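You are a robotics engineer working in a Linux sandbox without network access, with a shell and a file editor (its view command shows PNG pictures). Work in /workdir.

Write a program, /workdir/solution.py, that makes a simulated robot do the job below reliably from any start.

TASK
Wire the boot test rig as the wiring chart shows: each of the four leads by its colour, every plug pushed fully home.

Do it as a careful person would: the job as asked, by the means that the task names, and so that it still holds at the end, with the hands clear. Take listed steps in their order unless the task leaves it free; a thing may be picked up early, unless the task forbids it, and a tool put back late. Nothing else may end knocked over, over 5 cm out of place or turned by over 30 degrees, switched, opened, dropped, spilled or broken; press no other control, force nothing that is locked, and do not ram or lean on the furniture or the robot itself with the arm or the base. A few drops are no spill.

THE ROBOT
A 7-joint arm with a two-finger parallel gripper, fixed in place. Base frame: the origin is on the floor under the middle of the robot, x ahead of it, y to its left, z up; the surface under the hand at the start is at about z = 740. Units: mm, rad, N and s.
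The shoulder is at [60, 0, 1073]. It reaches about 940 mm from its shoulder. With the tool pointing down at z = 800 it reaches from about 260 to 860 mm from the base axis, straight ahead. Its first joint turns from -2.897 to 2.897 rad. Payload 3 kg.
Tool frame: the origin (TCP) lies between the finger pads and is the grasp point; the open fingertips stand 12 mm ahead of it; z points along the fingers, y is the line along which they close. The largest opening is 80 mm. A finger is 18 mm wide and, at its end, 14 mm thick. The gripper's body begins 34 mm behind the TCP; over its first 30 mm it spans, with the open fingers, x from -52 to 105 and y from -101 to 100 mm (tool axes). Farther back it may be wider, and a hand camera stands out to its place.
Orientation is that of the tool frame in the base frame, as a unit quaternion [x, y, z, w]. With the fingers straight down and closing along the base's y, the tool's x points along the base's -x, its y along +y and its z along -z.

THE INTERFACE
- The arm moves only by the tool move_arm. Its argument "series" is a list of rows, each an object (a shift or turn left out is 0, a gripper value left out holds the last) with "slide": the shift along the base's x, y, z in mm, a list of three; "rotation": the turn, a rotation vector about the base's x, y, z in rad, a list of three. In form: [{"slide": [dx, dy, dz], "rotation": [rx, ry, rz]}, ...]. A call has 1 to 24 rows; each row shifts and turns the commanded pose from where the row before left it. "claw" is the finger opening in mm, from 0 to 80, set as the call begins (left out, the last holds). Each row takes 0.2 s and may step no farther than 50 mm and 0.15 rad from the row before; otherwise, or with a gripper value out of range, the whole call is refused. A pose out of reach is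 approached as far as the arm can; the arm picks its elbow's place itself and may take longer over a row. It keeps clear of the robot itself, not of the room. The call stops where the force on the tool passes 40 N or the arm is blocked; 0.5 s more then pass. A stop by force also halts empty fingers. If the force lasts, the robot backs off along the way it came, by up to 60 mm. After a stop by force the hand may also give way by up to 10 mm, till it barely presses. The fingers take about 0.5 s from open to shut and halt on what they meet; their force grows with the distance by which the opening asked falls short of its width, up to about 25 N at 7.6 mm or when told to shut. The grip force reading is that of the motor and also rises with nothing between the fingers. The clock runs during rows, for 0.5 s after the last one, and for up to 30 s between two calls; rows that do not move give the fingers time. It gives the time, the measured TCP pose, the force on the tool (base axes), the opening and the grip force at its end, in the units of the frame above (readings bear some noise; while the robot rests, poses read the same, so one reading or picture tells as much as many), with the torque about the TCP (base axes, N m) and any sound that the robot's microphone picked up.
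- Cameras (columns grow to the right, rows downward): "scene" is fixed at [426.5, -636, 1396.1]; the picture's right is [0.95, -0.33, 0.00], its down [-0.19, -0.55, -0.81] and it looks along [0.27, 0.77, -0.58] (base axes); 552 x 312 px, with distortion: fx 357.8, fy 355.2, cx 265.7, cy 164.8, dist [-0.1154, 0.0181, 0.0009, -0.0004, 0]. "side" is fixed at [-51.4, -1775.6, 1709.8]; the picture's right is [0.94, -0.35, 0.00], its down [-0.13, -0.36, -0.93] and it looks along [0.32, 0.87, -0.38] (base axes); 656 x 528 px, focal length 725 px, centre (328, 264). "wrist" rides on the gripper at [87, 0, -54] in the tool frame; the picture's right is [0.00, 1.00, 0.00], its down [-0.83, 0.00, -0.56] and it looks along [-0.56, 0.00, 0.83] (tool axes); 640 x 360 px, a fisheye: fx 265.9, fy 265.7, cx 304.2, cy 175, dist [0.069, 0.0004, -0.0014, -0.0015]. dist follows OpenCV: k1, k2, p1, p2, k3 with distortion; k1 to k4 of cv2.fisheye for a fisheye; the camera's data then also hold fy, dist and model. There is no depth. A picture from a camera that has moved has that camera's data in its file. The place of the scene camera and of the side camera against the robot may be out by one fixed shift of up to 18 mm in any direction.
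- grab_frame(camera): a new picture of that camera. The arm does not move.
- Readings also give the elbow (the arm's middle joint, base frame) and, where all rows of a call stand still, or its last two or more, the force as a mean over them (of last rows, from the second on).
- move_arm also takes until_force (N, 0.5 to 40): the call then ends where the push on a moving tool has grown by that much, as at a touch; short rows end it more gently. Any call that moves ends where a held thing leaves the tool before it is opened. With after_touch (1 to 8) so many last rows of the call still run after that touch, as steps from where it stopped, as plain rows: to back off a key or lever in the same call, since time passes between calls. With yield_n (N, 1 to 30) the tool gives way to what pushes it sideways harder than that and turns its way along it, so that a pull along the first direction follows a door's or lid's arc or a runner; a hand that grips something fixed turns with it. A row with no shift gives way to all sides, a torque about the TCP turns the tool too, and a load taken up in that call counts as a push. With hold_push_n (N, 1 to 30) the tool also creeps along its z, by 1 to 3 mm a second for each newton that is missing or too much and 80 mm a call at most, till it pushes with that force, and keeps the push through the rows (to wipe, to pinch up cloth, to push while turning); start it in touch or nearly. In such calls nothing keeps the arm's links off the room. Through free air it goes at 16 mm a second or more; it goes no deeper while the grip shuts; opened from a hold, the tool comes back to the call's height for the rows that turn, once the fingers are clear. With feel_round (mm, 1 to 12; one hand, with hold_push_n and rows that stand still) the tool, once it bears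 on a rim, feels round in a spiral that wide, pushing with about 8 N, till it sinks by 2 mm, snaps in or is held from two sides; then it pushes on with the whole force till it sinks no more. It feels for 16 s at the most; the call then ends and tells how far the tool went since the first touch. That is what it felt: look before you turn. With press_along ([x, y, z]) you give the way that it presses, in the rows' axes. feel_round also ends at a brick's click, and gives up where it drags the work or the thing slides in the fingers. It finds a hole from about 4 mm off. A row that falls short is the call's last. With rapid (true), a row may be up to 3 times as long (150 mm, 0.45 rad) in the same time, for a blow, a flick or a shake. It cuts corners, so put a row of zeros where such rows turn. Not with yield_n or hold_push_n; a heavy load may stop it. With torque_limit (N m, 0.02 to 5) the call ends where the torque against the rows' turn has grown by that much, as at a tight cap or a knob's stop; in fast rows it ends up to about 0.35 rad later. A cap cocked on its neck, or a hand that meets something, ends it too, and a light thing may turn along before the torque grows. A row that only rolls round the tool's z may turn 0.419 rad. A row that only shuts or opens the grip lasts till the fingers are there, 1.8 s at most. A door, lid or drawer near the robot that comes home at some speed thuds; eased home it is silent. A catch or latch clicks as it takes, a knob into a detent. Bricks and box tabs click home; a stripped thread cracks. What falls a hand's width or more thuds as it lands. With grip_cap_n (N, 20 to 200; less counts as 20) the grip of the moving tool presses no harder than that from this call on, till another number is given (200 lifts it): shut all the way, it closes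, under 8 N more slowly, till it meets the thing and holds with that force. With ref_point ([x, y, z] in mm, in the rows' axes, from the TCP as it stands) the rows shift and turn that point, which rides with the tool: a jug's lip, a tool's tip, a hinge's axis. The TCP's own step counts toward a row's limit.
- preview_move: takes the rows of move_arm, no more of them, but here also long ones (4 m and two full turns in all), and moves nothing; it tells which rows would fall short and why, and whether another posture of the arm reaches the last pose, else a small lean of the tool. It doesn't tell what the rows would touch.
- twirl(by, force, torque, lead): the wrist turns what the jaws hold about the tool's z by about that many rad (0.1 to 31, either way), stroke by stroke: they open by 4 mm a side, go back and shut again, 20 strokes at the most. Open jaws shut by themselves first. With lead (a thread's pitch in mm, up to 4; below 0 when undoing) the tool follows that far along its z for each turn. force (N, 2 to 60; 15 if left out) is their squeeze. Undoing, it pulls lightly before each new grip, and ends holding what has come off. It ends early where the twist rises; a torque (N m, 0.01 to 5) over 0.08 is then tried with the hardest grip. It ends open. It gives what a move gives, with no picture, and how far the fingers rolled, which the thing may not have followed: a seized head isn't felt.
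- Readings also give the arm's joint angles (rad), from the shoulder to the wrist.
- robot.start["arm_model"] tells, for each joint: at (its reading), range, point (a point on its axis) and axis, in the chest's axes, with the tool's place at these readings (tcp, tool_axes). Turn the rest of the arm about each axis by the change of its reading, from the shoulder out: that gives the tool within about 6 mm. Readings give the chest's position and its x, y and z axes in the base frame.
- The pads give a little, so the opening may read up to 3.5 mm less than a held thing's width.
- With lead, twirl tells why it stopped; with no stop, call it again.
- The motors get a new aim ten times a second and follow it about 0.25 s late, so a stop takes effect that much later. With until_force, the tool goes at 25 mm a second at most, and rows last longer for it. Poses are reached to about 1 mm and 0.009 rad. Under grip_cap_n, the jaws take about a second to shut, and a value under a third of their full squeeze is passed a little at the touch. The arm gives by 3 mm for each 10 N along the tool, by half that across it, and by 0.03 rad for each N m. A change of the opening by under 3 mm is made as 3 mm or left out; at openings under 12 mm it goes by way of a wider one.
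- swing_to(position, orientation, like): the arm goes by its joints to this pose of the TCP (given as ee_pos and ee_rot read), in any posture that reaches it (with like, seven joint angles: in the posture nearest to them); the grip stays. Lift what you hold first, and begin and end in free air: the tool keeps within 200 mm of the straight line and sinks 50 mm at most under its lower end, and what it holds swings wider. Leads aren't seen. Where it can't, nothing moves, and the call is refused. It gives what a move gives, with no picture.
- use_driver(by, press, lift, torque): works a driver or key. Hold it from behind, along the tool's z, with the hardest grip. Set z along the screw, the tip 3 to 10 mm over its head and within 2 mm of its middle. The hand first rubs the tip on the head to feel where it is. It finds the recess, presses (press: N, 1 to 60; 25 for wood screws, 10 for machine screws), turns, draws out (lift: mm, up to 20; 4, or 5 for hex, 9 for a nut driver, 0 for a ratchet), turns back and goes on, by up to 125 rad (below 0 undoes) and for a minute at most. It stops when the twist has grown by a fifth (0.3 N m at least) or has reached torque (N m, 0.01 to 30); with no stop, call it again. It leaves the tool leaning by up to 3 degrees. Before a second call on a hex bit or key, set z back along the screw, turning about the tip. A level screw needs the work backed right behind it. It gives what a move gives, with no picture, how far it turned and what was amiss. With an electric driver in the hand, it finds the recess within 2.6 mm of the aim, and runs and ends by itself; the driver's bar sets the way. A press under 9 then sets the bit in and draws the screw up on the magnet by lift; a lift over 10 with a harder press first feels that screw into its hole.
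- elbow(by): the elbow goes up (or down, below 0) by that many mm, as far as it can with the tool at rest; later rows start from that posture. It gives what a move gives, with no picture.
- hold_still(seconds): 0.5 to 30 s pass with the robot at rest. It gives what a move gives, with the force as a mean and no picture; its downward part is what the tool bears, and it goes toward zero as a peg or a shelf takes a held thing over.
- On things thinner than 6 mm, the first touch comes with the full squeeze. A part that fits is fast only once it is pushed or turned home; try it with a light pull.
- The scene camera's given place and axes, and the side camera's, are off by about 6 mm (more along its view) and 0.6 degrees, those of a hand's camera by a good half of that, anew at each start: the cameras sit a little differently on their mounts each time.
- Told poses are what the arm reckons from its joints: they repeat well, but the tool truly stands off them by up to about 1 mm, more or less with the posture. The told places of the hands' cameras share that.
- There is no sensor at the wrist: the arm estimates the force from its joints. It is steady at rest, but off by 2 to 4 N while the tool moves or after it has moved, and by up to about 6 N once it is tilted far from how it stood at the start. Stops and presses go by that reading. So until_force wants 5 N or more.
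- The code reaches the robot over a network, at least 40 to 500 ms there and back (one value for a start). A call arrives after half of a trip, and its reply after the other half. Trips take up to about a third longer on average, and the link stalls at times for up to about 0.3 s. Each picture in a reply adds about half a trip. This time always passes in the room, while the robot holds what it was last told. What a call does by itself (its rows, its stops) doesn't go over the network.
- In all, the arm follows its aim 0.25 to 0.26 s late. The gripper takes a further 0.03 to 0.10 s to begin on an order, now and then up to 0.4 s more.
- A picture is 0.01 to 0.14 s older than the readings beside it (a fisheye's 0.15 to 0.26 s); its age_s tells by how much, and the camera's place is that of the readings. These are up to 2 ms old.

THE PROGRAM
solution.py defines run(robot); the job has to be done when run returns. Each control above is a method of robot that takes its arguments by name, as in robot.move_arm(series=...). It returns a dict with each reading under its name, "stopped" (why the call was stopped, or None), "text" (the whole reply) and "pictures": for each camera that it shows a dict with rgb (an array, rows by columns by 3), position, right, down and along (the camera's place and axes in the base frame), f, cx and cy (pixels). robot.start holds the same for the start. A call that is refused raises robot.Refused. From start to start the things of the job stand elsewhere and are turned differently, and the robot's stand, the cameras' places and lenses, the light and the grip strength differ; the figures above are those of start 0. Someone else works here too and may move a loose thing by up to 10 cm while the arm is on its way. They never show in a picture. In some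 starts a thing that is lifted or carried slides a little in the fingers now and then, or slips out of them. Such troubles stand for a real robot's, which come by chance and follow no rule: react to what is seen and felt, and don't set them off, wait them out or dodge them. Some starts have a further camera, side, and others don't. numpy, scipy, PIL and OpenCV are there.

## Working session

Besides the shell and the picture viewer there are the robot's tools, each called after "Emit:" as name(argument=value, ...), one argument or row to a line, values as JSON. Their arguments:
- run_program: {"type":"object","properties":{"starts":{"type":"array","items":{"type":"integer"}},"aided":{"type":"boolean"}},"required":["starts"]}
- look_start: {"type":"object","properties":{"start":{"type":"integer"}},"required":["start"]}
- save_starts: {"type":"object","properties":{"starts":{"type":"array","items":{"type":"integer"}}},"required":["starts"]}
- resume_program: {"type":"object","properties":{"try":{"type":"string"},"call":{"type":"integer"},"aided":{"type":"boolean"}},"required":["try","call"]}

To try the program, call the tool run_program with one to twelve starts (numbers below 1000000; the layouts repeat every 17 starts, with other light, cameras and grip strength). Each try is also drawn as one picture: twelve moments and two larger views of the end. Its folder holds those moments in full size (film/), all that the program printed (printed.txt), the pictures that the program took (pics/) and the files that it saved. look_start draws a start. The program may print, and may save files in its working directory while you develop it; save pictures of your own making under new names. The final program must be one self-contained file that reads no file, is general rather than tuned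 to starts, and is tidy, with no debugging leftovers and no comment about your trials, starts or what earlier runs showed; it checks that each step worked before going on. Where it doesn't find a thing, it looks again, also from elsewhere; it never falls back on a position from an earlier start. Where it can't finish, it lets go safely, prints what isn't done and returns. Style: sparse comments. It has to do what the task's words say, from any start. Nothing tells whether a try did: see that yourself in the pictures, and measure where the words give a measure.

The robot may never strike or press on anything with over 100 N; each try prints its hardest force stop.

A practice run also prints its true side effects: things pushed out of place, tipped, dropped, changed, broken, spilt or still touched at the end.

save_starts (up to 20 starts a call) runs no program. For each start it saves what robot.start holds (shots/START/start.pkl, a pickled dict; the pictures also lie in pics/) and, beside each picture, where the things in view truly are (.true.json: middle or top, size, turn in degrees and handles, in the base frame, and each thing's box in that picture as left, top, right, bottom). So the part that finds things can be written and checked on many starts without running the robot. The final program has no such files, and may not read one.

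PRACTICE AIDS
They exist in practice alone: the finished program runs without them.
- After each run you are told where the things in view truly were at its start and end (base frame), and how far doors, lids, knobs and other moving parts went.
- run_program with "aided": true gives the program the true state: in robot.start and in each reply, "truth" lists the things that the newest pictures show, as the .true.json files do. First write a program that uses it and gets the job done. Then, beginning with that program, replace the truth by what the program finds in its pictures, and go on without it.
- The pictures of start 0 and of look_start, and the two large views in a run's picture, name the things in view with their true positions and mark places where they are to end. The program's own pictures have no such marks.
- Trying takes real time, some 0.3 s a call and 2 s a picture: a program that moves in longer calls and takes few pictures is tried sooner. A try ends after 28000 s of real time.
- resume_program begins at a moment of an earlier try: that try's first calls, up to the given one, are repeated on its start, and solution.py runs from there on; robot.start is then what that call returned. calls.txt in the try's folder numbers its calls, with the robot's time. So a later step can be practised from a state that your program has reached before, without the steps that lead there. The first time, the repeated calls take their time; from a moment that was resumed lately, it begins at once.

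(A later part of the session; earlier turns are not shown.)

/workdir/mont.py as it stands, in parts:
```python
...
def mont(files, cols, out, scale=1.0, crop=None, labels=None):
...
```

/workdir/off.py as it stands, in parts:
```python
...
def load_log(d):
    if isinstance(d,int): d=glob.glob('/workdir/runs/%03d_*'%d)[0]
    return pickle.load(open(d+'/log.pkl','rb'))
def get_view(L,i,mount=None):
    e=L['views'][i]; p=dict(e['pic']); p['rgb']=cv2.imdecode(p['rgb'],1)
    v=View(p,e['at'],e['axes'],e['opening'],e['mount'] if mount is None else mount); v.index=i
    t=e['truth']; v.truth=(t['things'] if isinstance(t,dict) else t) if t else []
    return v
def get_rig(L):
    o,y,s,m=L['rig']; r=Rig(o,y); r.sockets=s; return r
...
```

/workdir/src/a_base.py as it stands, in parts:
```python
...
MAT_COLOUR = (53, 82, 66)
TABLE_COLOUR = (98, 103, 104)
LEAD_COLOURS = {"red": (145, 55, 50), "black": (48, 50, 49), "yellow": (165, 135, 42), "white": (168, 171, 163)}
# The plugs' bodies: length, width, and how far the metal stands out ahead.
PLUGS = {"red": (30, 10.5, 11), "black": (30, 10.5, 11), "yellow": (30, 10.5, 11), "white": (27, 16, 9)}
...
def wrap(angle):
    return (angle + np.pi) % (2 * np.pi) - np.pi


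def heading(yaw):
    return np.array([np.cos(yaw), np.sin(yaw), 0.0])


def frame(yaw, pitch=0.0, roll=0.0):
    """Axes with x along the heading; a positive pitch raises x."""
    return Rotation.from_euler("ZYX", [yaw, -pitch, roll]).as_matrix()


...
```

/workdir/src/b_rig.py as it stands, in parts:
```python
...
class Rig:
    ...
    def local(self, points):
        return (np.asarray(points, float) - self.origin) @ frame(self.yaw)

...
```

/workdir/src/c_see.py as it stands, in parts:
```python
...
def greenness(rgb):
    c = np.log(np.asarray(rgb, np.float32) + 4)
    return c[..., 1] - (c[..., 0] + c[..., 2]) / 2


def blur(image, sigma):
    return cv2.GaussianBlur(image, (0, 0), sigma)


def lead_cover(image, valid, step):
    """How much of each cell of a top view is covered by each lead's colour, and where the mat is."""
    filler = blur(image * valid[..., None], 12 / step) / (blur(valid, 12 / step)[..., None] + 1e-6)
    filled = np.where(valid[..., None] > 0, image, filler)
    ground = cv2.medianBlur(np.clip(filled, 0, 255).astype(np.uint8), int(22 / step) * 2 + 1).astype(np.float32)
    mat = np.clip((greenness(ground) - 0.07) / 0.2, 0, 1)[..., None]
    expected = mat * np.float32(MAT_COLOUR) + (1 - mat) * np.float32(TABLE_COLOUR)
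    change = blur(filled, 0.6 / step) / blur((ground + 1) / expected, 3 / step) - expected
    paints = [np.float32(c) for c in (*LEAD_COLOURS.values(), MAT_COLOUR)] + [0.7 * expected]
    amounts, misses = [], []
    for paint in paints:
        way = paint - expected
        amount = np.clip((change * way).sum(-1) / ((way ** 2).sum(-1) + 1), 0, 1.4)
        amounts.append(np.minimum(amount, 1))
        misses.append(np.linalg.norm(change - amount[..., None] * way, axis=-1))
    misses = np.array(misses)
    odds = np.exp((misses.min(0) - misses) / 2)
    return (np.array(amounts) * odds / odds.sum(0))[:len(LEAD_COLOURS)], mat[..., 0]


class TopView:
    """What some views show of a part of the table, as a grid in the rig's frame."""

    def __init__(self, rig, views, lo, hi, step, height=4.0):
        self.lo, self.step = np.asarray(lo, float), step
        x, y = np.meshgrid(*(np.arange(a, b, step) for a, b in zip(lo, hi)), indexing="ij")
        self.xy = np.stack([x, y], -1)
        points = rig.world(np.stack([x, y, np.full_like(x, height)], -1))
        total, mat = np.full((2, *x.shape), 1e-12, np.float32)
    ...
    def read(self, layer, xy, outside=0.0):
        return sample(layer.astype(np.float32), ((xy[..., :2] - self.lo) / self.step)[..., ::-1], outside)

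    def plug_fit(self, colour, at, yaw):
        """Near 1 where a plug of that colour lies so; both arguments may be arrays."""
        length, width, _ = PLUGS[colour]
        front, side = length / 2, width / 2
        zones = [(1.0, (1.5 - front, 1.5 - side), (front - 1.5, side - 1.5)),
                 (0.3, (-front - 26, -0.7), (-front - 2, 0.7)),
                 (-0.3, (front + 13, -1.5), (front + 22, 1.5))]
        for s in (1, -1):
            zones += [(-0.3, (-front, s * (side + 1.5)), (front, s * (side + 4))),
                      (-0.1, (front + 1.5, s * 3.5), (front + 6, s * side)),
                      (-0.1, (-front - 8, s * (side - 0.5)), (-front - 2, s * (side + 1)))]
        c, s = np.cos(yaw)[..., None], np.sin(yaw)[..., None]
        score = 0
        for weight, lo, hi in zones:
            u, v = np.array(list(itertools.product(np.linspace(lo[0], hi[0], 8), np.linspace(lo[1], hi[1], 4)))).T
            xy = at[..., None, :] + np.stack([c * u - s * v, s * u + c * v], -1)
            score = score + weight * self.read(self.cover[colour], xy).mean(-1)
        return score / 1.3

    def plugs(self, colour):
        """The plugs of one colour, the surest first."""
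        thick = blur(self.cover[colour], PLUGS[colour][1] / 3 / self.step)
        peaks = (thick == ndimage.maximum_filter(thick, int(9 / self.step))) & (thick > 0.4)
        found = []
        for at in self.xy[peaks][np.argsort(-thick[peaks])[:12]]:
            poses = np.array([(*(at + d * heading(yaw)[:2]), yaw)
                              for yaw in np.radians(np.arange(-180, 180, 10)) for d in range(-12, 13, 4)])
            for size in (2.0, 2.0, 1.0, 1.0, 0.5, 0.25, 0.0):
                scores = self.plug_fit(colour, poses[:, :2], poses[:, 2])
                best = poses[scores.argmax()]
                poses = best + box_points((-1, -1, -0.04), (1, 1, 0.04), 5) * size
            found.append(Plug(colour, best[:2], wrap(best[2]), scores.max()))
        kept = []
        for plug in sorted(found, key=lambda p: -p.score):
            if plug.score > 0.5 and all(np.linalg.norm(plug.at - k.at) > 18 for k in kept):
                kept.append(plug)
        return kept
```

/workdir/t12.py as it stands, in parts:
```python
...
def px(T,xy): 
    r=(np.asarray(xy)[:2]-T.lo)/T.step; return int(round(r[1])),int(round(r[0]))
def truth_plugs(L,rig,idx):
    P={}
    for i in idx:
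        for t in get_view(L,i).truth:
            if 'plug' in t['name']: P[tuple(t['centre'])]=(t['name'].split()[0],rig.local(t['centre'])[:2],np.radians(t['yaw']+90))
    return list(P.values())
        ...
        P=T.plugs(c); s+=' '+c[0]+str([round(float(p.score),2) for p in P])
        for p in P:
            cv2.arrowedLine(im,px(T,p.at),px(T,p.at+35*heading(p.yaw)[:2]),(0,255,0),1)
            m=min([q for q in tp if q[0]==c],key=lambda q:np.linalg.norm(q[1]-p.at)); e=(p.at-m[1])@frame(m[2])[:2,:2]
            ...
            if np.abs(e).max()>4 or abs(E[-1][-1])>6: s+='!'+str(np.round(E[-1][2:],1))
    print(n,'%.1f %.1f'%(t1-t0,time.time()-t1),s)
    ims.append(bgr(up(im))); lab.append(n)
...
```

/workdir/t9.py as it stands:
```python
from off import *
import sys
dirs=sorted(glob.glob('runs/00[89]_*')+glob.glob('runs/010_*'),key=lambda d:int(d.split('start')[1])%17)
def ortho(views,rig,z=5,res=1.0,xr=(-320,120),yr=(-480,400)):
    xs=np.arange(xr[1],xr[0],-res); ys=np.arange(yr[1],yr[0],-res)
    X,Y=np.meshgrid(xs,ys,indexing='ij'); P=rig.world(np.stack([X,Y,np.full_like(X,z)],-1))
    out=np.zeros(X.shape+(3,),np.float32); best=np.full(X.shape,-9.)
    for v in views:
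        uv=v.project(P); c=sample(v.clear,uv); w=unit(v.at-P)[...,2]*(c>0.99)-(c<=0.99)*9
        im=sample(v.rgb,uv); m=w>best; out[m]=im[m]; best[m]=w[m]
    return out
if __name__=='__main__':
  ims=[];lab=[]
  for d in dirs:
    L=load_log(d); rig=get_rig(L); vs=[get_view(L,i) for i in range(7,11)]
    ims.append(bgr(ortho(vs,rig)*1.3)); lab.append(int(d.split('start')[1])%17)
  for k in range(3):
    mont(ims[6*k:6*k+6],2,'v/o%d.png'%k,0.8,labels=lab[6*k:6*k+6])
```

View /workdir/v/a.png

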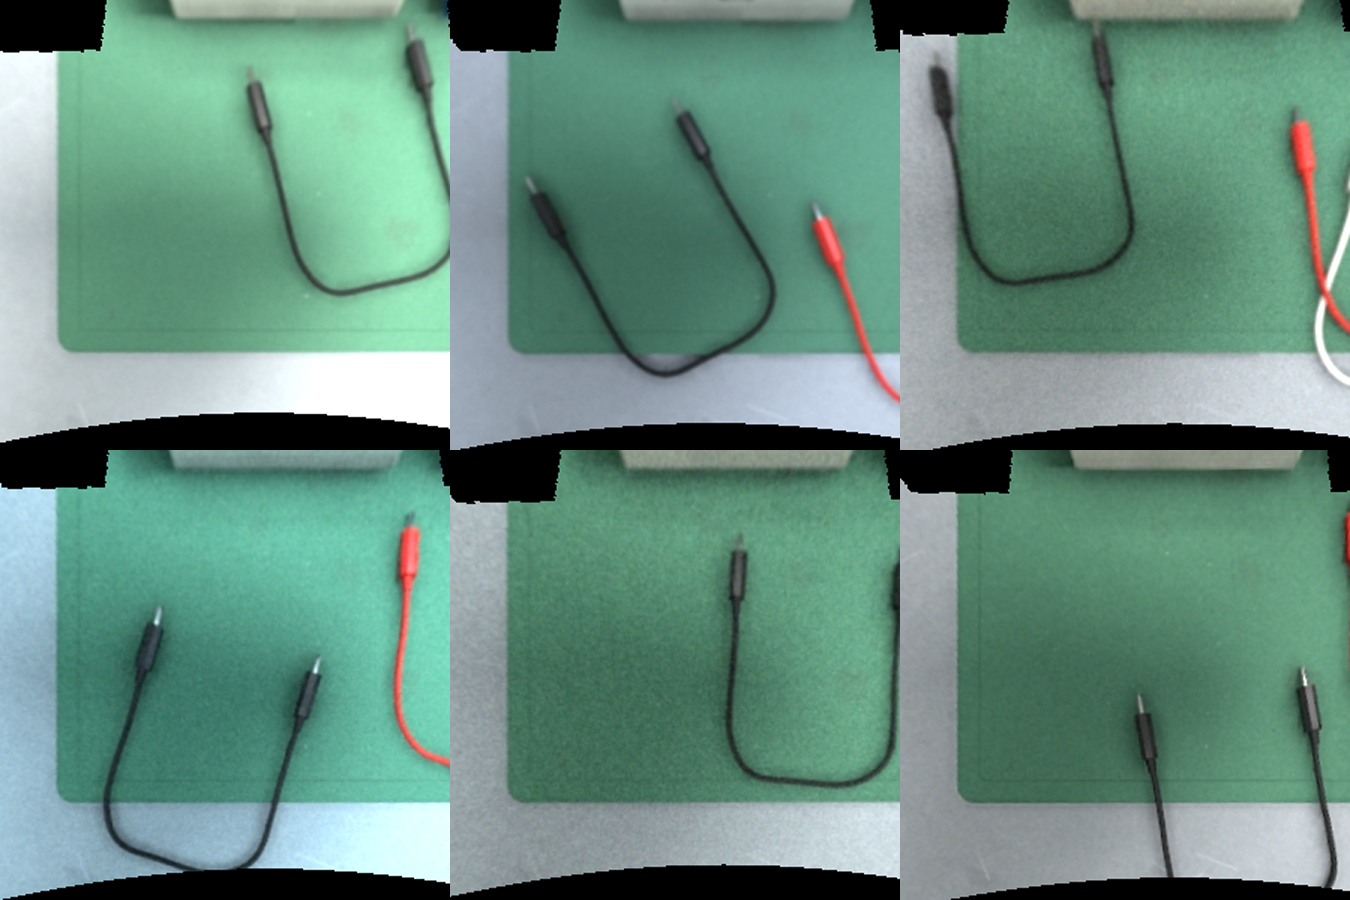

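```bash
cd /workdir && python3 - <<'E'
s=open('src/a_base.py').read()
s=s.replace('"black": (48, 50, 49), "yellow": (165, 135, 42), "white": (168, 171, 163)}\n','"black": (29, 34, 32), "yellow": (165, 135, 42), "white": (168, 171, 163)}\nBLACK_SHEEN = (54, 55, 54)\n')
open('src/a_base.py','w').write(s)
s=open('src/c_see.py').read()
s=s.replace('''    paints = [np.float32(c) for c in (*LEAD_COLOURS.values(), MAT_COLOUR)] + [0.7 * expected]
    amounts, misses = [], []
    for paint in paints:
        way = paint - expected
        amount = np.clip((change * way).sum(-1) / ((way ** 2).sum(-1) + 1), 0, 1.4)
''','''    paints = [np.float32(c) for c in (*LEAD_COLOURS.values(), BLACK_SHEEN, MAT_COLOUR)] + [0.87 * expected]
    amounts, misses = [], []
    for paint in paints:
        way = paint - expected
        amount = np.clip((change * way).sum(-1) / ((way ** 2).sum(-1) + 1), 0, 1.3)
''')
s=s.replace('''    return (np.array(amounts) * odds / odds.sum(0))[:len(LEAD_COLOURS)], mat[..., 0]
''','''    red, black, yellow, white, sheen = (np.array(amounts) * odds / odds.sum(0))[:5]
    # The shaded flanks of the other leads would pass for black.
    flanks = ndimage.maximum_filter(red + yellow + white, int(2.5 / step) * 2 + 1)
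    black = (black + sheen) * np.clip(1.5 - 2.5 * flanks, 0, 1)
    return np.array([red, black, yellow, white]), mat[..., 0]
''')
s=s.replace("(-0.3, (-front, s * (side + 1.5)), (front, s * (side + 4))),","(-0.3, (-front, s * (side + 1.5)), (front, s * (side + 4))),")
s=s.replace('''zones = [(1.0, (1.5 - front, 1.5 - side), (front - 1.5, side - 1.5)),
                 (0.3,''','''zones = [(0.3,''')
s=s.replace('''            zones += [(-0.3, (-front,''','''            zones += [(0.5, (1.5 - front, s * side * 0.3), (front - 1.5, s * (side - 0.7))),
                      (-0.3, (-front,''')
s=s.replace("> 18 for k in kept","> 30 or np.abs((plug.at - k.at) @ heading(k.yaw + np.pi / 2)[:2]) > 9 for k in kept")
s+='''
    def trace(self, colour, plugs):
        """The run of a lead from end to end, a point each 2 mm; None if it isn't seen."""
        skip = round(2 / self.step)
        own = blur(self.cover[colour], 1 / self.step)[::skip, ::skip]
        other = sum(c for name, c in self.cover.items() if name != colour)[::skip, ::skip]
        gap = ndimage.distance_transform_edt(own < 0.35) * 2
        inside = (gap <= 4) | ((gap <= 18) & ndimage.binary_dilation(other > 0.3))
        parts, count = ndimage.label(inside, np.ones((3, 3)))
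        sizes = np.bincount(parts[own > 0.35], minlength=count + 1)
        if sizes.max() < 60:
            return None
        ends = [tuple(np.round((p.at - self.lo) / 2).astype(int)) for p in plugs]
        inside = (parts == (parts[ends[0]] if ends else sizes.argmax())) if len(ends) < 2 else gap < 40
        number = np.cumsum(inside).reshape(inside.shape) - 1
        cells = np.argwhere(inside)
        toll = (1 / (0.05 + np.maximum(own, 0.3 * other) ** 2))[inside]
        links = []
        for way in ((0, 1), (1, 0), (1, 1), (1, -1)):
            near = np.clip(cells + way, 0, np.array(inside.shape) - 1)
            a = np.flatnonzero(inside[tuple(near.T)])
            b = number[tuple(near[a].T)]
            links.append((a, b, (toll[a] + toll[b]) * np.hypot(*way)))
        a, b, cost = map(np.concatenate, zip(*links))
        graph = sparse.csr_matrix((cost, (a, b)), (len(cells),) * 2)

        def farthest(node):
            far, before = dijkstra(graph, False, node, return_predecessors=True)
            return np.where((own[inside] > 0.35) & np.isfinite(far), far, -1).argmax(), before

        first = number[ends[0]] if ends else farthest(own[inside].argmax())[0]
        last, before = farthest(first)
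        path = [number[ends[1]] if len(ends) > 1 else last]
        while before[path[-1]] >= 0:
            path.append(before[path[-1]])
        if path[-1] != first or len(path) < 15:
            return None
        line = ndimage.gaussian_filter1d(self.lo + 2.0 * cells[path[::-1]], 2, axis=0, mode="nearest")
        along = np.append(0, np.cumsum(np.linalg.norm(np.diff(line, axis=0), axis=1)))
        return np.stack([np.interp(np.arange(0, along[-1], 2), along, c) for c in line.T], -1)

    def lies_on(self, upper, lower, lines):
        """Whether one lead hides the other where their runs meet."""
        gaps = np.linalg.norm(lines[upper][:, None] - lines[lower], axis=-1)
        meeting = np.concatenate([lines[upper][gaps.min(1) < 2.5], lines[lower][gaps.min(0) < 2.5]])
        return len(meeting) > 0 and self.read(self.cover[upper] - self.cover[lower], meeting).mean() > 0
'''
open('src/c_see.py','w').write(s)
s=open('t12.py').read()
s=s.replace("s=''\n","s=''; lines={}\n")
s=s.replace("        for p in P:\n","""        l=T.trace(c,P[:2])
        if l is not None:
            lines[c]=l; s+=str(2*len(l)); cv2.polylines(im,[np.int32([px(T,q) for q in l])],False,(255,0,255),1)
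        for p in P:
""")
s=s.replace("    print(n,'%.1f","""    for a,b in itertools.permutations(lines,2):
        if T.lies_on(a,b,lines):
            g=np.linalg.norm(lines[a][:,None]-lines[b],axis=-1); m=np.concatenate([lines[a][g.min(1)<2.5],lines[b][g.min(0)<2.5]])
            s+=' %s>%s %.2f'%(a,b,T.read(T.cover[a]-T.cover[b],m).mean())
    print(n,'%.1f""")
open('t12.py','w').write(s)
E
python3 t12.py
```

```text
0 1.5 0.7  r[0.75, 0.74]366 b[0.72, 0.71]352 y[0.75]332 w[0.86, 0.8]436 white>red 0.79
1 1.2 0.7  r[0.84, 0.71]366 b[0.73, 0.67, 0.57, 0.55, 0.52]348![-130.8  -23.3   82. ]![-131.9   23.3  -82.9]![-101.    -4.3 -172.9] y[0.84, 0.82]392 w[0.84, 0.84]442 white>red 0.74
2 1.1 0.8  r[0.82, 0.75]364 b[0.75, 0.68, 0.55, 0.51, 0.5]348![-133.9  -24.7   84.4]![ -92.2   -0.7 -179.3]![-99.6   2.1 176.7] y[0.8, 0.78]394 w[0.78, 0.77]442 white>red 0.74
3 1.1 0.7  r[0.78, 0.72]368 b[0.77, 0.72, 0.53]348![-9.880e+01 -1.000e-01  1.768e+02] y[0.7, 0.54]390 w[0.78, 0.76]440 red>white 0.60
4 1.2 0.8  r[0.79, 0.74]368 b[0.76, 0.67, 0.52, 0.52]348![-100.3    3.2  176.1]![-132.5  -21.3   81.6] y[0.82, 0.79]388 w[0.88, 0.87]442 yellow>white 0.77 white>red 0.76
5 1.2 0.8  r[0.76, 0.68]368 b[0.77, 0.73]350 y[0.79, 0.66]376 w[0.78, 0.76]442![ 4.  -0.1 -1.9] yellow>white 0.85
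6 1.4 0.9  r[0.84, 0.76]364 b[0.76, 0.65, 0.54, 0.52, 0.5]352![-103.6   -3.7 -172.9]![-131.7  -21.    80. ]![ 312.7 -534.8 -150.3] y[0.73, 0.65]392 w[0.87, 0.8]438 white>red 0.72
7 1.2 0.9  r[0.74, 0.67]370 b[0.68, 0.66, 0.58, 0.51]346![-131.2  -24.6   83.6]![-115.1    4.3  171.9] y[0.83, 0.8]390 w[0.81, 0.78]442![4.7 0.5 0.3] red>white 0.77
8 1.1 0.8  r[0.78, 0.69]366 b[0.76, 0.7, 0.5]350![-131.5  -21.6   81.9] y[0.75, 0.74]388 w[0.86, 0.85]442 red>white 0.77 yellow>white 0.64
9 1.3 0.9  r[0.82, 0.8]368 b[0.76, 0.73, 0.54, 0.53]348![-132.9  -22.4   81.9]![-133.4   37.3  -85. ] y[0.78]408 w[0.87, 0.86]442 red>white 0.80
10 1.1 0.8  r[0.88, 0.71]362 b[0.73, 0.66, 0.54, 0.53, 0.52]352![-137.9   32.3  -81.6]![-131.9  -22.9   84.1]![ -98.2   -1.1 -178.2] y[0.86, 0.82]384 w[0.86, 0.86]444 black>red 0.67
11 1.1 0.7  r[0.8, 0.76]364 b[0.7, 0.67, 0.57, 0.55]344![-131.3  -36.2   85.3]![-108.8    1.9  175.3] y[0.83, 0.79]392 w[0.88, 0.88]442![5.1 0.  1.3] red>white 0.80
12 1.1 0.8  r[0.84, 0.82]368 b[0.77, 0.72, 0.54, 0.52, 0.5]352![ 81.4  44.9 176.7]![ -99.7   -0.6 -179.4]![ -97.9   -0.9 -176.7] y[0.79, 0.75]390 w[0.88, 0.87]442 red>black 0.64
13 1.3 0.7  r[0.8, 0.73]368 b[0.73, 0.57, 0.57, 0.5]338![-112.3   -7.2 -162.9]![-80.2   3.9 174. ] y[0.85, 0.83]390 w[0.83, 0.81]438 white>red 0.92
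14 1.1 0.9  r[0.84, 0.81]370 b[0.68, 0.65, 0.57, 0.56, 0.51]350![-133.6   37.9  -86.1]![-132.8  -22.2   82.4]![-101.4   -2.2 -174.4] y[0.85, 0.84]384 w[0.85, 0.84]440 white>red 0.76
15 1.3 0.7  r[0.77, 0.66]370 b[0.77, 0.72, 0.59, 0.55, 0.52]350![-141.5 -577.1  159.4]![-131.5  -20.2   80.8]![-133.5   39.1  -87.7] y[0.77, 0.73]390 w[0.78, 0.77]440
16 1.4 1.1  r[0.87, 0.84]364 b[0.71, 0.63, 0.56, 0.56]350![-134.1   35.6  -85.3]![-131.4  -23.5   82.7] y[0.77, 0.77]392 w[0.8, 0.73]442 red>white 0.87
red [ 0.64  0.17 -0.08] [1.68 1.33 1.59]
black [-2.81  0.52  0.58] [130.63  35.36 175.67]
yellow [ 0.41 -0.57 -0.29] [1.69 1.45 1.41]
white [2.91 0.23 0.2 ] [1.09 1.   1.73]
```

View /workdir/v/o0.png

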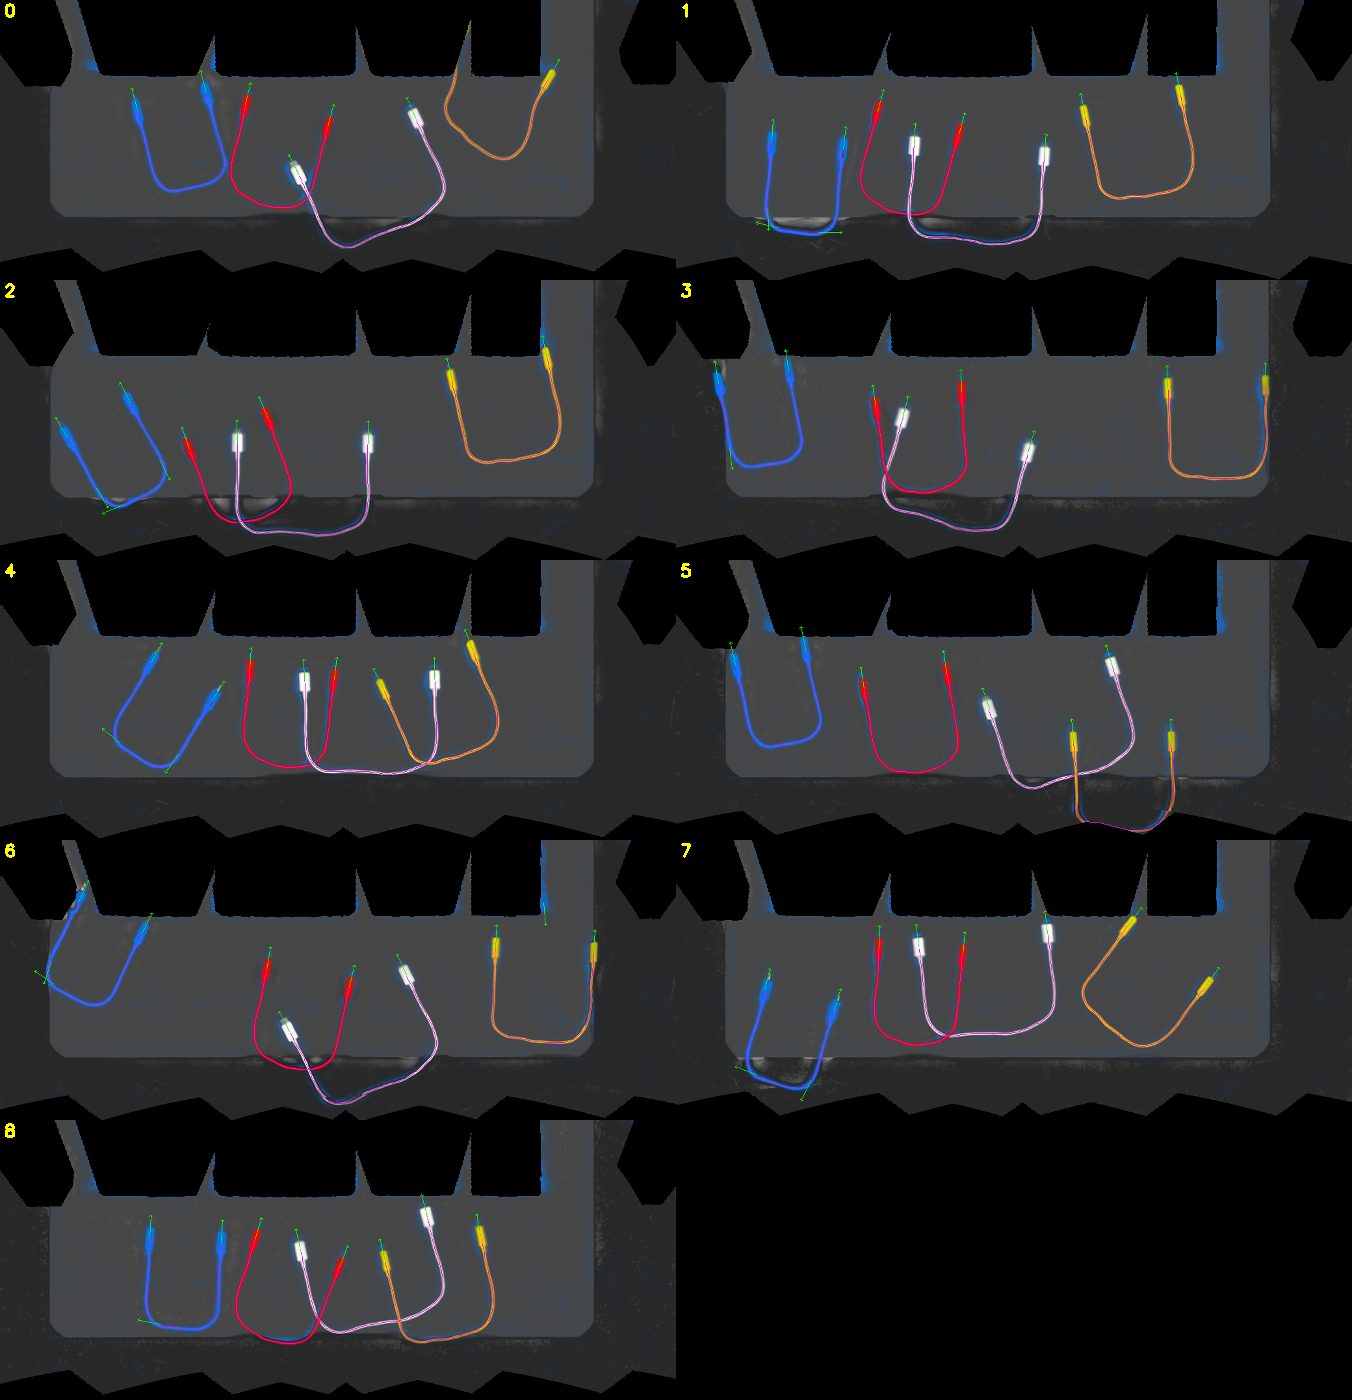

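```bash
cd /workdir && python3 - <<'E'
s=open('src/c_see.py').read()
s=s.replace("black = (black + sheen) * np.clip(1.5 - 2.5 * flanks, 0, 1)","black = np.clip((black + sheen - 0.35) / 0.55, 0, 1) * np.clip(1.5 - 2.5 * flanks, 0, 1)")
s=s.replace("# The shaded flanks of the other leads would pass for black.","# Contact shadows and the shaded flanks of the other leads would pass for black.")
open('src/c_see.py','w').write(s)
E
python3 t12.py | cut -c1-200
cat > t14.py <<'E'
from t12 import *
ims=[];lab=[];E=[]
for n,d in enumerate(dirs):
    L=load_log(d); rig=get_rig(L); tp=truth_plugs(L,rig,range(7,11))
    for i in range(11,len(L['views'])):
        v=get_view(L,i); m=min(tp,key=lambda q:np.linalg.norm(q[1]-rig.local(v.tool_at)[:2]+10*heading(q[2])[:2]))
        T=TopView(rig,[v],m[1]-60,m[1]+60,.5,4.7); P=T.plugs(m[0])
        if not P: print('none',n,i,m); continue
        p=min(P,key=lambda p:np.linalg.norm(p.at-m[1])); e=(p.at-m[1])@frame(m[2])[:2,:2]
        E.append((n,m[0],*e,np.degrees(wrap(p.yaw-m[2])),p.score))
        if m[0]=='black' or n<2:
            im=np.ascontiguousarray(paint(T)); l,w,_=PLUGS[m[0]]
            cv2.polylines(im,[np.int32([px(T,p.at+frame(p.yaw)[:2,:2]@[a*l/2,b*w/2]) for a,b in((1,1),(1,-1),(-1,-1),(-1,1))])],True,(0,255,0),1)
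            ims.append(bgr(up(im))[40:-40,60:-60]); lab.append('%d %.2f'%(n,p.score))
for c in LEAD_COLOURS:
    a=np.array([e[2:] for e in E if e[1]==c]); print(c,len(a),np.median(a,0).round(2),np.percentile(np.abs(a-np.median(a,0)),[70,90,100],axis=0).round(2).tolist())
mont(ims,12,'v/a.png',labels=lab)
E
python3 t14.py
```

```text
0 1.4 0.8  r[0.75, 0.74]366 b[0.87, 0.83]350 y[0.75]332 w[0.86, 0.8]436 white>red 0.79
1 1.5 0.9  r[0.84, 0.71]366 b[0.9, 0.8, 0.57, 0.56]346![-132.4   35.6  -84.5]![-129.7  -21.7   80. ] y[0.84, 0.82]392 w[0.84, 0.84]442 white>red 0.74
2 1.5 1.1  r[0.82, 0.75]364 b[0.89, 0.88, 0.57, 0.55]348![-133.4  -32.5   82.4]![-100.2   -3.  -174.1] y[0.8, 0.78]394 w[0.78, 0.77]442 white>red 0.74
3 1.4 0.9  r[0.78, 0.72]368 b[0.88, 0.84, 0.52, 0.51]348![-9.870e+01 -1.000e-01  1.768e+02]![-100.2    2.4  176.3] y[0.7, 0.54]390 w[0.78, 0.76]440 red>white 0.60
4 1.4 1.0  r[0.79, 0.74]368 b[0.88, 0.81, 0.55, 0.52, 0.52]348![-134.3   40.5  -87. ]![-132.   -21.4   81. ]![-100.9    3.7  175.3] y[0.82, 0.79]388 w[0.88, 0.87]442 yellow>white 0.77 white>red 0.76
5 1.4 0.9  r[0.76, 0.68]368 b[0.91, 0.84, 0.51]350![-134.4   39.9  -86.6] y[0.79, 0.66]378 w[0.78, 0.76]442![ 4.  -0.1 -1.9] yellow>white 0.85
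6 1.4 0.9  r[0.84, 0.76]364 b[0.87, 0.76, 0.54, 0.53]352![ -95.5   -2.6 -177.1]![-132.2  -22.6   81.1] y[0.73, 0.65]392 w[0.87, 0.8]438 white>red 0.72
7 1.4 1.0  r[0.74, 0.67]370 b[0.84, 0.82, 0.55, 0.54]346![ -97.2   -4.  -174.7]![-130.2  -23.1   81.8] y[0.83, 0.8]390 w[0.81, 0.78]442![4.7 0.5 0.3] red>white 0.77
8 1.4 0.9  r[0.78, 0.69]366 b[0.89, 0.84, 0.53, 0.51]350![ -99.1   -1.8 -174.4]![-130.9  -20.7   81. ] y[0.75, 0.74]388 w[0.86, 0.85]442 red>white 0.77 yellow>white 0.64
9 1.4 0.9  r[0.82, 0.8]368 b[0.92, 0.86, 0.53]348![-132.4  -22.1   81.6] y[0.78]408 w[0.87, 0.86]442 red>white 0.80
10 1.4 1.0  r[0.88, 0.71]362 b[0.82, 0.79, 0.55, 0.51, 0.51]350![-137.7   32.2  -81. ]![-131.5  -22.9   83.3]![-103.4   -0.6  179.6] y[0.86, 0.82]384 w[0.86, 0.86]444 black>red 0.69
11 1.5 0.9  r[0.8, 0.76]364 b[0.84, 0.84, 0.57, 0.52]344![-130.8  -36.1   84.4]![-109.2    1.8  175.3] y[0.83, 0.79]392 w[0.88, 0.88]442![5.1 0.  1.3] red>white 0.80
12 1.4 0.9  r[0.84, 0.82]368 b[0.88, 0.79, 0.54, 0.54]352![ 81.6  44.7 176.7]![-100.5   -1.5 -175. ] y[0.79, 0.75]390 w[0.88, 0.87]442 red>black 0.68
13 1.5 0.8  r[0.8, 0.73]368 b[0.9, 0.66, 0.51]340![ -96.7   -3.  -172.3] y[0.85, 0.83]390 w[0.83, 0.81]438 white>red 0.92
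14 1.4 1.0  r[0.84, 0.81]370 b[0.88, 0.77, 0.56, 0.55, 0.54]350![-133.2   37.1  -85.3]![ -99.8   -2.4 -174.7]![-131.8  -21.3   80.4] y[0.85, 0.84]384 w[0.85, 0.84]440 white>red 0.76
15 1.4 0.9  r[0.77, 0.66]370 b[0.93, 0.83, 0.55, 0.54, 0.53, 0.53]350![-140.6 -577.4  159.7]![-133.   -32.8   82.6]![-102.2   -2.8 -173.4]![-133.2   40.1  -87.7] y[0.77, 0.73]390 w[0.78, 0.77]440
16 1.4 1.1  r[0.87, 0.84]364 b[0.91, 0.79, 0.55, 0.53]348![-134.2   38.   -86.1]![-130.4  -22.1   81. ] y[0.77, 0.77]392 w[0.8, 0.73]442 red>white 0.87
red [ 0.64  0.17 -0.08] [1.68 1.33 1.59]
black [-2.71  0.42  0.49] [130.48  36.57 175.19]
yellow [ 0.41 -0.57 -0.29] [1.69 1.45 1.41]
white [2.91 0.23 0.2 ] [1.09 1.   1.73]
none 9 18 ('yellow', array([ -24.34841846, -340.58966385]), np.float64(0.6108652381980153))
none 15 18 ('yellow', array([  18.96285779, -442.47347863]), np.float64(0.5934119456780721))
red 34 [ 1.01  0.21 -0.07  0.94] [[1.09, 0.54, 1.07, 0.03], [2.39, 1.02, 1.63, 0.06], [2.62, 1.66, 2.06, 0.19]]
black 34 [0.09 0.58 0.14 0.81] [[2.07, 0.83, 1.02, 0.06], [7.31, 1.39, 2.38, 0.1], [26.34, 4.13, 6.59, 0.18]]
yellow 31 [ 1.64 -0.29 -0.44  0.88] [[1.02, 0.69, 1.27, 0.08], [1.33, 1.54, 1.72, 0.15], [2.96, 3.13, 3.74, 0.34]]
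white 35 [3.53 0.19 0.13 0.84] [[0.7, 0.73, 1.29, 0.08], [1.5, 0.94, 2.01, 0.11], [3.08, 1.75, 2.31, 0.24]]
```

View /workdir/v/a.png

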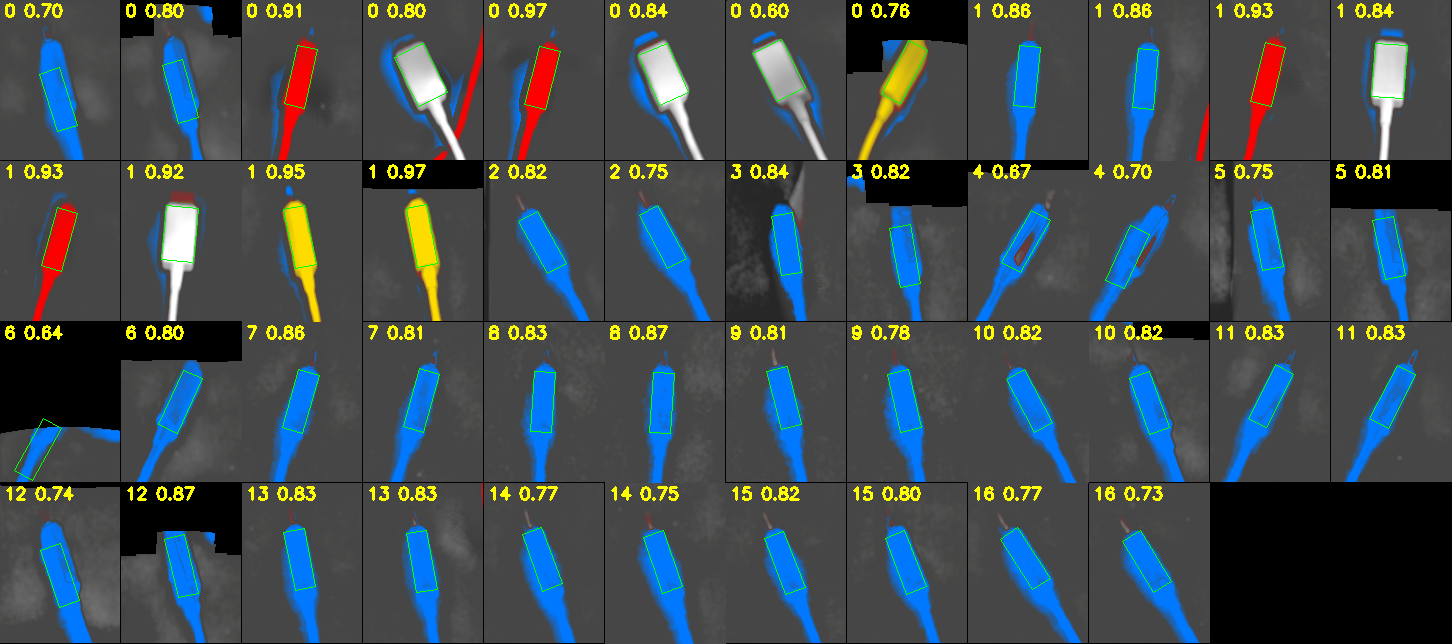

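```bash
cd /workdir && python3 - <<'E'
s=open('src/c_see.py').read()
a=s.index("    change = blur(filled"); b=s.index("class TopView")
s=s[:a]+'''    colour = blur(filled, 0.6 / step) / blur((ground + 1) / expected, 3 / step)
    change = colour - expected
    paints = [np.float32(c) for c in (*LEAD_COLOURS.values(), BLACK_SHEEN, MAT_COLOUR)] + [0.87 * expected]
    amounts, misses = [], []
    for paint in paints:
        way = paint - expected
        amount = np.clip((change * way).sum(-1) / ((way ** 2).sum(-1) + 1), 0, 1.3)
        amounts.append(np.minimum(amount, 1))
        misses.append(np.linalg.norm(change - amount[..., None] * way, axis=-1))
    misses = np.array(misses)
    odds = np.exp((misses.min(0) - misses) / 2)
    red, dark, yellow, white, sheen = (np.array(amounts) * odds / odds.sum(0))[:5]
    # Shadows on the mat stay green, black does not; the other leads' shaded flanks are left out.
    mat = mat[..., 0]
    grey = np.clip((0.27 - greenness(colour)) / 0.14, 0, 1)
    black = np.clip((dark + sheen - 0.35) / 0.55, 0, 1) * (1 - mat + mat * grey)
    glint = np.minimum(ndimage.grey_closing(black, int(3 / step) * 2 + 1), grey * mat)
    black = np.maximum(black, glint)
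    red, yellow, white = np.array([red, yellow, white]) * (1 - black)
    flanks = ndimage.maximum_filter(red + yellow + white, int(2.5 / step) * 2 + 1)
    return np.array([red, black * np.clip(2 - 2.5 * flanks, 0, 1), yellow, white]), mat


'''+s[b:]
s=s.replace("mat = np.clip((greenness(ground) - 0.07) / 0.2, 0, 1)","mat = np.clip((greenness(ground) - 0.08) / 0.16, 0, 1)")
a=s.index("        zones = ["); b=s.index("        c, s = np.cos(yaw)[..., None]")
s=s[:a]+'''        zones = [(0.2, (-front - 26, -0.7), (-front - 2, 0.7)), (-0.3, (front + 13, -1.5), (front + 22, 1.5))]
        for s in (1, -1):
            zones += [(0.3, (1 - front, s * side * 0.5), (front - 1, s * (side - 0.5))),
                      (-0.3, (-front, s * (side + 1)), (front, s * (side + 3.5))),
                      (0.1, (front - 5, s * side * 0.5), (front, s * (side - 1))),
                      (-0.1, (front, s * side * 0.5), (front + 5, s * (side - 1))),
                      (-0.08, (-front - 7, s * (side - 0.7)), (-front, s * side))]
'''+s[b:]
s=s.replace("return score / 1.3","return score")
s=s.replace("plug.score > 0.5","plug.score > 0.45")
open('src/c_see.py','w').write(s)
E
python3 t12.py | cut -c1-200; python3 t14.py
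```

```text
0 1.4 0.6  r[0.58, 0.54]366 b[0.7, 0.61]352 y[0.63]332 w[0.75, 0.69]436 white>red 0.69
1 1.4 0.8  r[0.64, 0.52]366 b[0.79, 0.72, 0.48]346![-130.1  -22.1   80.6] y[0.72, 0.69]390 w[0.73, 0.72]440 white>red 0.54
2 1.5 1.0  r[0.57, 0.55]364 b[0.77, 0.67]348 y[0.66, 0.64]394 w[0.66, 0.65]442 white>red 0.74
3 1.4 0.6  r[0.6, 0.52]366 b[0.73, 0.55]352 y[0.57]404 w[0.64, 0.63]438 red>white 0.50
4 1.5 0.8  r[0.62, 0.55]364 b[0.71, 0.66]348 y[0.7, 0.66]388 w[0.78, 0.77]442 yellow>white 0.77 white>red 0.58
5 1.3 0.7  r[0.57, 0.5]368 b[0.73, 0.61]350 y[0.68, 0.58]378 w[0.68, 0.66]442 yellow>white 0.83
6 1.4 0.8  r[0.6, 0.55]366 b[0.72, 0.48]352 y[0.61, 0.55]392 w[0.79, 0.7]438 white>red 0.72
7 1.4 1.0  r[0.61, 0.5]366 b[0.81, 0.73, 0.46]342![-130.1  -22.3   81.6] y[0.7, 0.7]390 w[0.71, 0.66]442![4.4 0.5 0.3] red>white 0.60
8 1.1 0.7  r[0.62, 0.46]366 b[0.68, 0.67]350 y[0.62, 0.6]388 w[0.75, 0.74]442 red>white 0.67 yellow>white 0.64
9 1.4 0.8  r[0.66, 0.6]366 b[0.79, 0.72]348 y[0.65]408 w[0.76, 0.75]442 red>white 0.61
10 1.2 0.6  r[0.72, 0.53]362 b[0.75, 0.63]350 y[0.74, 0.71]384 w[0.76, 0.76]444 black>red 0.98
11 1.3 0.8  r[0.65, 0.54]364 b[0.84, 0.72, 0.5]346![-129.5  -23.5   81.6] y[0.72, 0.66]390 w[0.79, 0.78]442![4.9 0.1 1.6] red>white 0.57
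12 1.2 0.6  r[0.66, 0.58]368 b[0.75, 0.64]352 y[0.68, 0.63]390 w[0.79, 0.78]440 black>red 0.98
13 1.4 1.1  r[0.59, 0.54]366 b[0.82, 0.77]340 y[0.73, 0.71]390 w[0.72, 0.68]436 white>red 0.92
14 1.3 0.8  r[0.68, 0.63]370 b[0.8, 0.73, 0.52, 0.46]350![-133.1   37.7  -85.6]![-138.5  -32.2   91. ] y[0.75, 0.72]384 w[0.72, 0.7]440 white>red 0.78
15 1.1 0.7  r[0.56, 0.49]368 b[0.77, 0.71]350 y[0.66, 0.6]390 w[0.65, 0.64]440
16 1.2 0.8  r[0.64, 0.64]366 b[0.85, 0.74, 0.47, 0.46]348![-130.6  -21.6   81.3]![-134.    38.   -85.6] y[0.66, 0.66]390 w[0.67, 0.6]442 red>white 0.86
red [ 0.36  0.05 -0.15] [1.63 1.31 1.81]
black [-1.17  0.41  0.15] [128.9   22.69  81.41]
yellow [ 0.21 -0.52 -0.29] [1.68 1.37 1.27]
white [2.65 0.19 0.21] [1.13 0.97 1.73]
none 6 11 ('black', array([ 15.34373285, 318.41724085]), np.float64(-0.4537856055185257))
none 9 18 ('yellow', array([ -24.34841846, -340.58966385]), np.float64(0.6108652381980153))
none 15 15 ('red', array([-42.19734165, -89.50119926]), np.float64(0.017453292519943295))
none 15 18 ('yellow', array([  18.96285779, -442.47347863]), np.float64(0.5934119456780721))
red 33 [0.86 0.08 0.   0.66] [[2.76, 0.57, 72.34, 0.04], [3.36, 0.93, 179.67, 0.13], [3.89, 1.47, 179.85, 0.18]]
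black 33 [ 0.48  0.22 -0.15  0.86] [[1.1, 0.82, 0.87, 0.02], [1.46, 1.1, 1.69, 0.08], [1.98, 1.3, 2.56, 0.17]]
yellow 31 [ 1.6  -0.29 -0.3   0.75] [[1.12, 0.65, 1.01, 0.08], [1.38, 1.45, 1.58, 0.13], [4.31, 2.89, 2.74, 0.25]]
white 35 [3.73 0.23 0.13 0.74] [[0.81, 0.72, 1.15, 0.07], [1.42, 0.94, 1.72, 0.11], [3.06, 1.79, 2.27, 0.19]]
```

View /workdir/v/a.png

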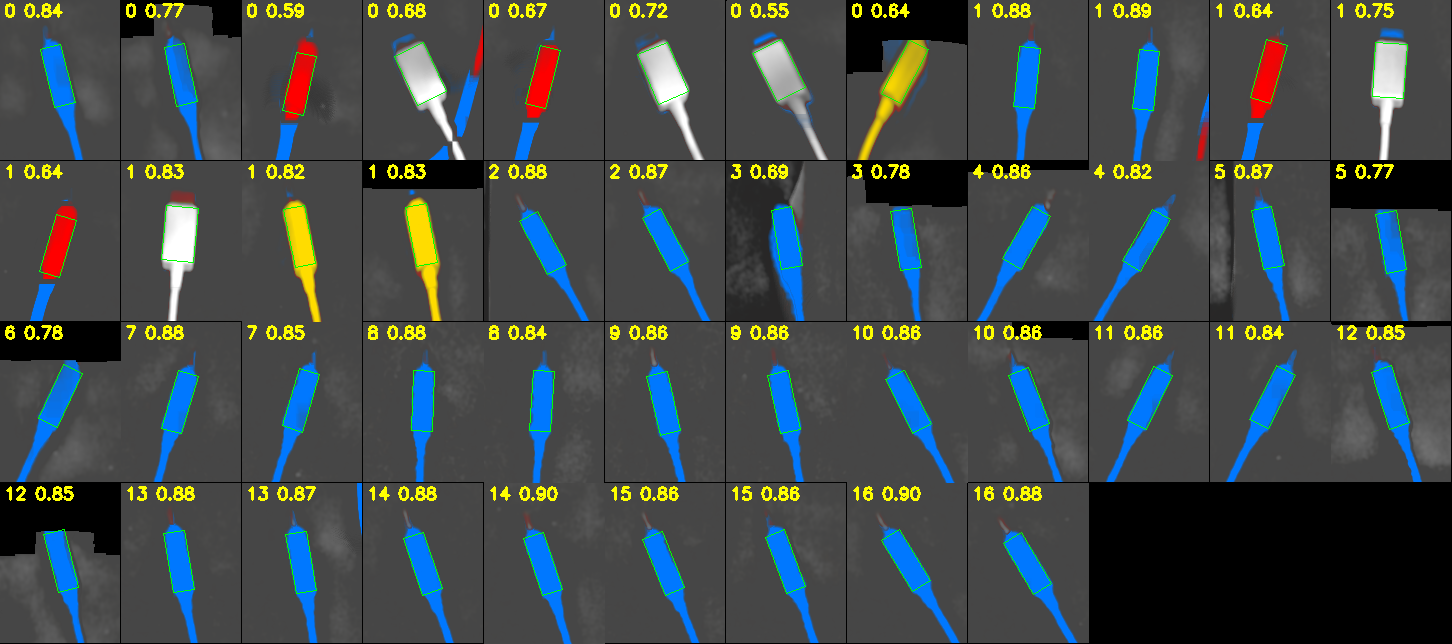

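```bash
cd /workdir && python3 - <<'E'
s=open('src/c_see.py').read()
s=s.replace("    glint = np.minimum(ndimage.grey_closing(black, int(3 / step) * 2 + 1), grey * mat)\n    black = np.maximum(black, glint)\n",
"""    neutral = (np.ptp(colour, axis=-1) < 0.3 * colour.mean(-1)) & (colour.mean(-1) < 125)
    black = np.maximum(black, np.minimum(ndimage.grey_closing(black, int(3 / step) * 2 + 1), grey * mat * neutral))
""")
s=s.replace("np.clip(2 - 2.5 * flanks, 0, 1)","np.clip(1.7 - 2.5 * flanks, 0, 1)")
open('src/c_see.py','w').write(s)
E
python3 t12.py | cut -c1-200; python3 t14.py
```

```text
0 1.7 0.5  r[0.59, 0.55]366 b[0.7, 0.61]352 y[0.63]332 w[0.75, 0.69]436 white>red 0.67
1 1.6 0.8  r[0.71, 0.55]366 b[0.79, 0.72, 0.48]346![-130.1  -22.1   80.6] y[0.72, 0.69]390 w[0.73, 0.72]440 white>red 0.73
2 1.7 1.0  r[0.64, 0.55]364 b[0.77, 0.67]348 y[0.66, 0.64]394 w[0.66, 0.65]442 white>red 0.74
3 1.7 0.6  r[0.6, 0.53]366 b[0.73, 0.55]352 y[0.57]404 w[0.64, 0.63]438 red>white 0.57
4 1.7 0.7  r[0.64, 0.58]368 b[0.71, 0.66]348 y[0.7, 0.66]388 w[0.78, 0.77]442 yellow>white 0.77 white>red 0.74
5 1.6 0.7  r[0.59, 0.51]364 b[0.73, 0.61]350 y[0.68, 0.58]378 w[0.68, 0.66]442 yellow>white 0.83
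6 1.7 0.8  r[0.67, 0.57]364 b[0.72, 0.48]352 y[0.61, 0.55]392 w[0.79, 0.7]438 white>red 0.91
7 1.6 1.0  r[0.61, 0.53]368 b[0.81, 0.73, 0.46]342![-130.1  -22.3   81.6] y[0.7, 0.7]390 w[0.71, 0.66]442![4.4 0.5 0.3] red>white 0.77
8 1.6 0.6  r[0.64, 0.49]364 b[0.68, 0.67]350 y[0.62, 0.6]388 w[0.75, 0.74]442 red>white 0.76 yellow>white 0.64
9 1.6 0.7  r[0.66, 0.64]368 b[0.79, 0.72]348 y[0.65]408 w[0.76, 0.75]442 red>white 0.79
10 1.6 0.8  r[0.76, 0.57]362 b[0.75, 0.64]350 y[0.74, 0.71]384 w[0.76, 0.76]444 black>red 0.66
11 1.6 1.0  r[0.65, 0.65]364 b[0.84, 0.72, 0.5]346![-129.5  -23.5   81.6] y[0.72, 0.66]390 w[0.79, 0.78]442![4.9 0.1 1.6] red>white 0.79
12 1.5 0.7  r[0.69, 0.68]368 b[0.75, 0.64]352 y[0.68, 0.63]390 w[0.79, 0.78]440 red>black 0.64
13 1.6 1.0  r[0.64, 0.58]368 b[0.82, 0.76]340 y[0.73, 0.71]390 w[0.72, 0.69]438 white>red 0.91
14 1.6 1.0  r[0.69, 0.63]370 b[0.8, 0.74, 0.52, 0.46]350![-133.1   37.7  -85.6]![-138.5  -32.2   91. ] y[0.75, 0.72]384 w[0.72, 0.7]440 white>red 0.76
15 1.7 0.7  r[0.64, 0.52]368 b[0.77, 0.72]350 y[0.66, 0.6]390 w[0.65, 0.64]440
16 1.7 1.0  r[0.7, 0.65]364 b[0.85, 0.74, 0.47, 0.46]348![-130.6  -21.6   81.3]![-134.    38.   -85.6] y[0.66, 0.66]390 w[0.67, 0.6]442 red>white 0.87
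red [ 0.46  0.12 -0.08] [1.67 1.3  1.59]
black [-1.17  0.41  0.15] [128.9   22.69  81.41]
yellow [ 0.21 -0.52 -0.29] [1.68 1.37 1.27]
white [2.65 0.19 0.21] [1.13 0.97 1.73]
none 6 11 ('black', array([ 15.34373285, 318.41724085]), np.float64(-0.4537856055185257))
none 9 18 ('yellow', array([ -24.34841846, -340.58966385]), np.float64(0.6108652381980153))
none 15 18 ('yellow', array([  18.96285779, -442.47347863]), np.float64(0.5934119456780721))
red 34 [ 0.84  0.15 -0.    0.8 ] [[1.28, 0.52, 0.87, 0.04], [2.58, 0.88, 1.34, 0.07], [3.18, 1.61, 2.28, 0.23]]
black 33 [ 0.48  0.22 -0.15  0.86] [[1.1, 0.82, 0.93, 0.02], [1.46, 1.1, 1.57, 0.08], [1.98, 1.3, 2.56, 0.17]]
yellow 31 [ 1.6  -0.29 -0.3   0.75] [[1.12, 0.65, 1.01, 0.08], [1.38, 1.45, 1.58, 0.13], [4.31, 2.89, 2.74, 0.25]]
white 35 [3.76 0.23 0.15 0.74] [[0.84, 0.72, 1.14, 0.07], [1.43, 0.92, 1.71, 0.11], [3.04, 1.79, 2.28, 0.19]]
```

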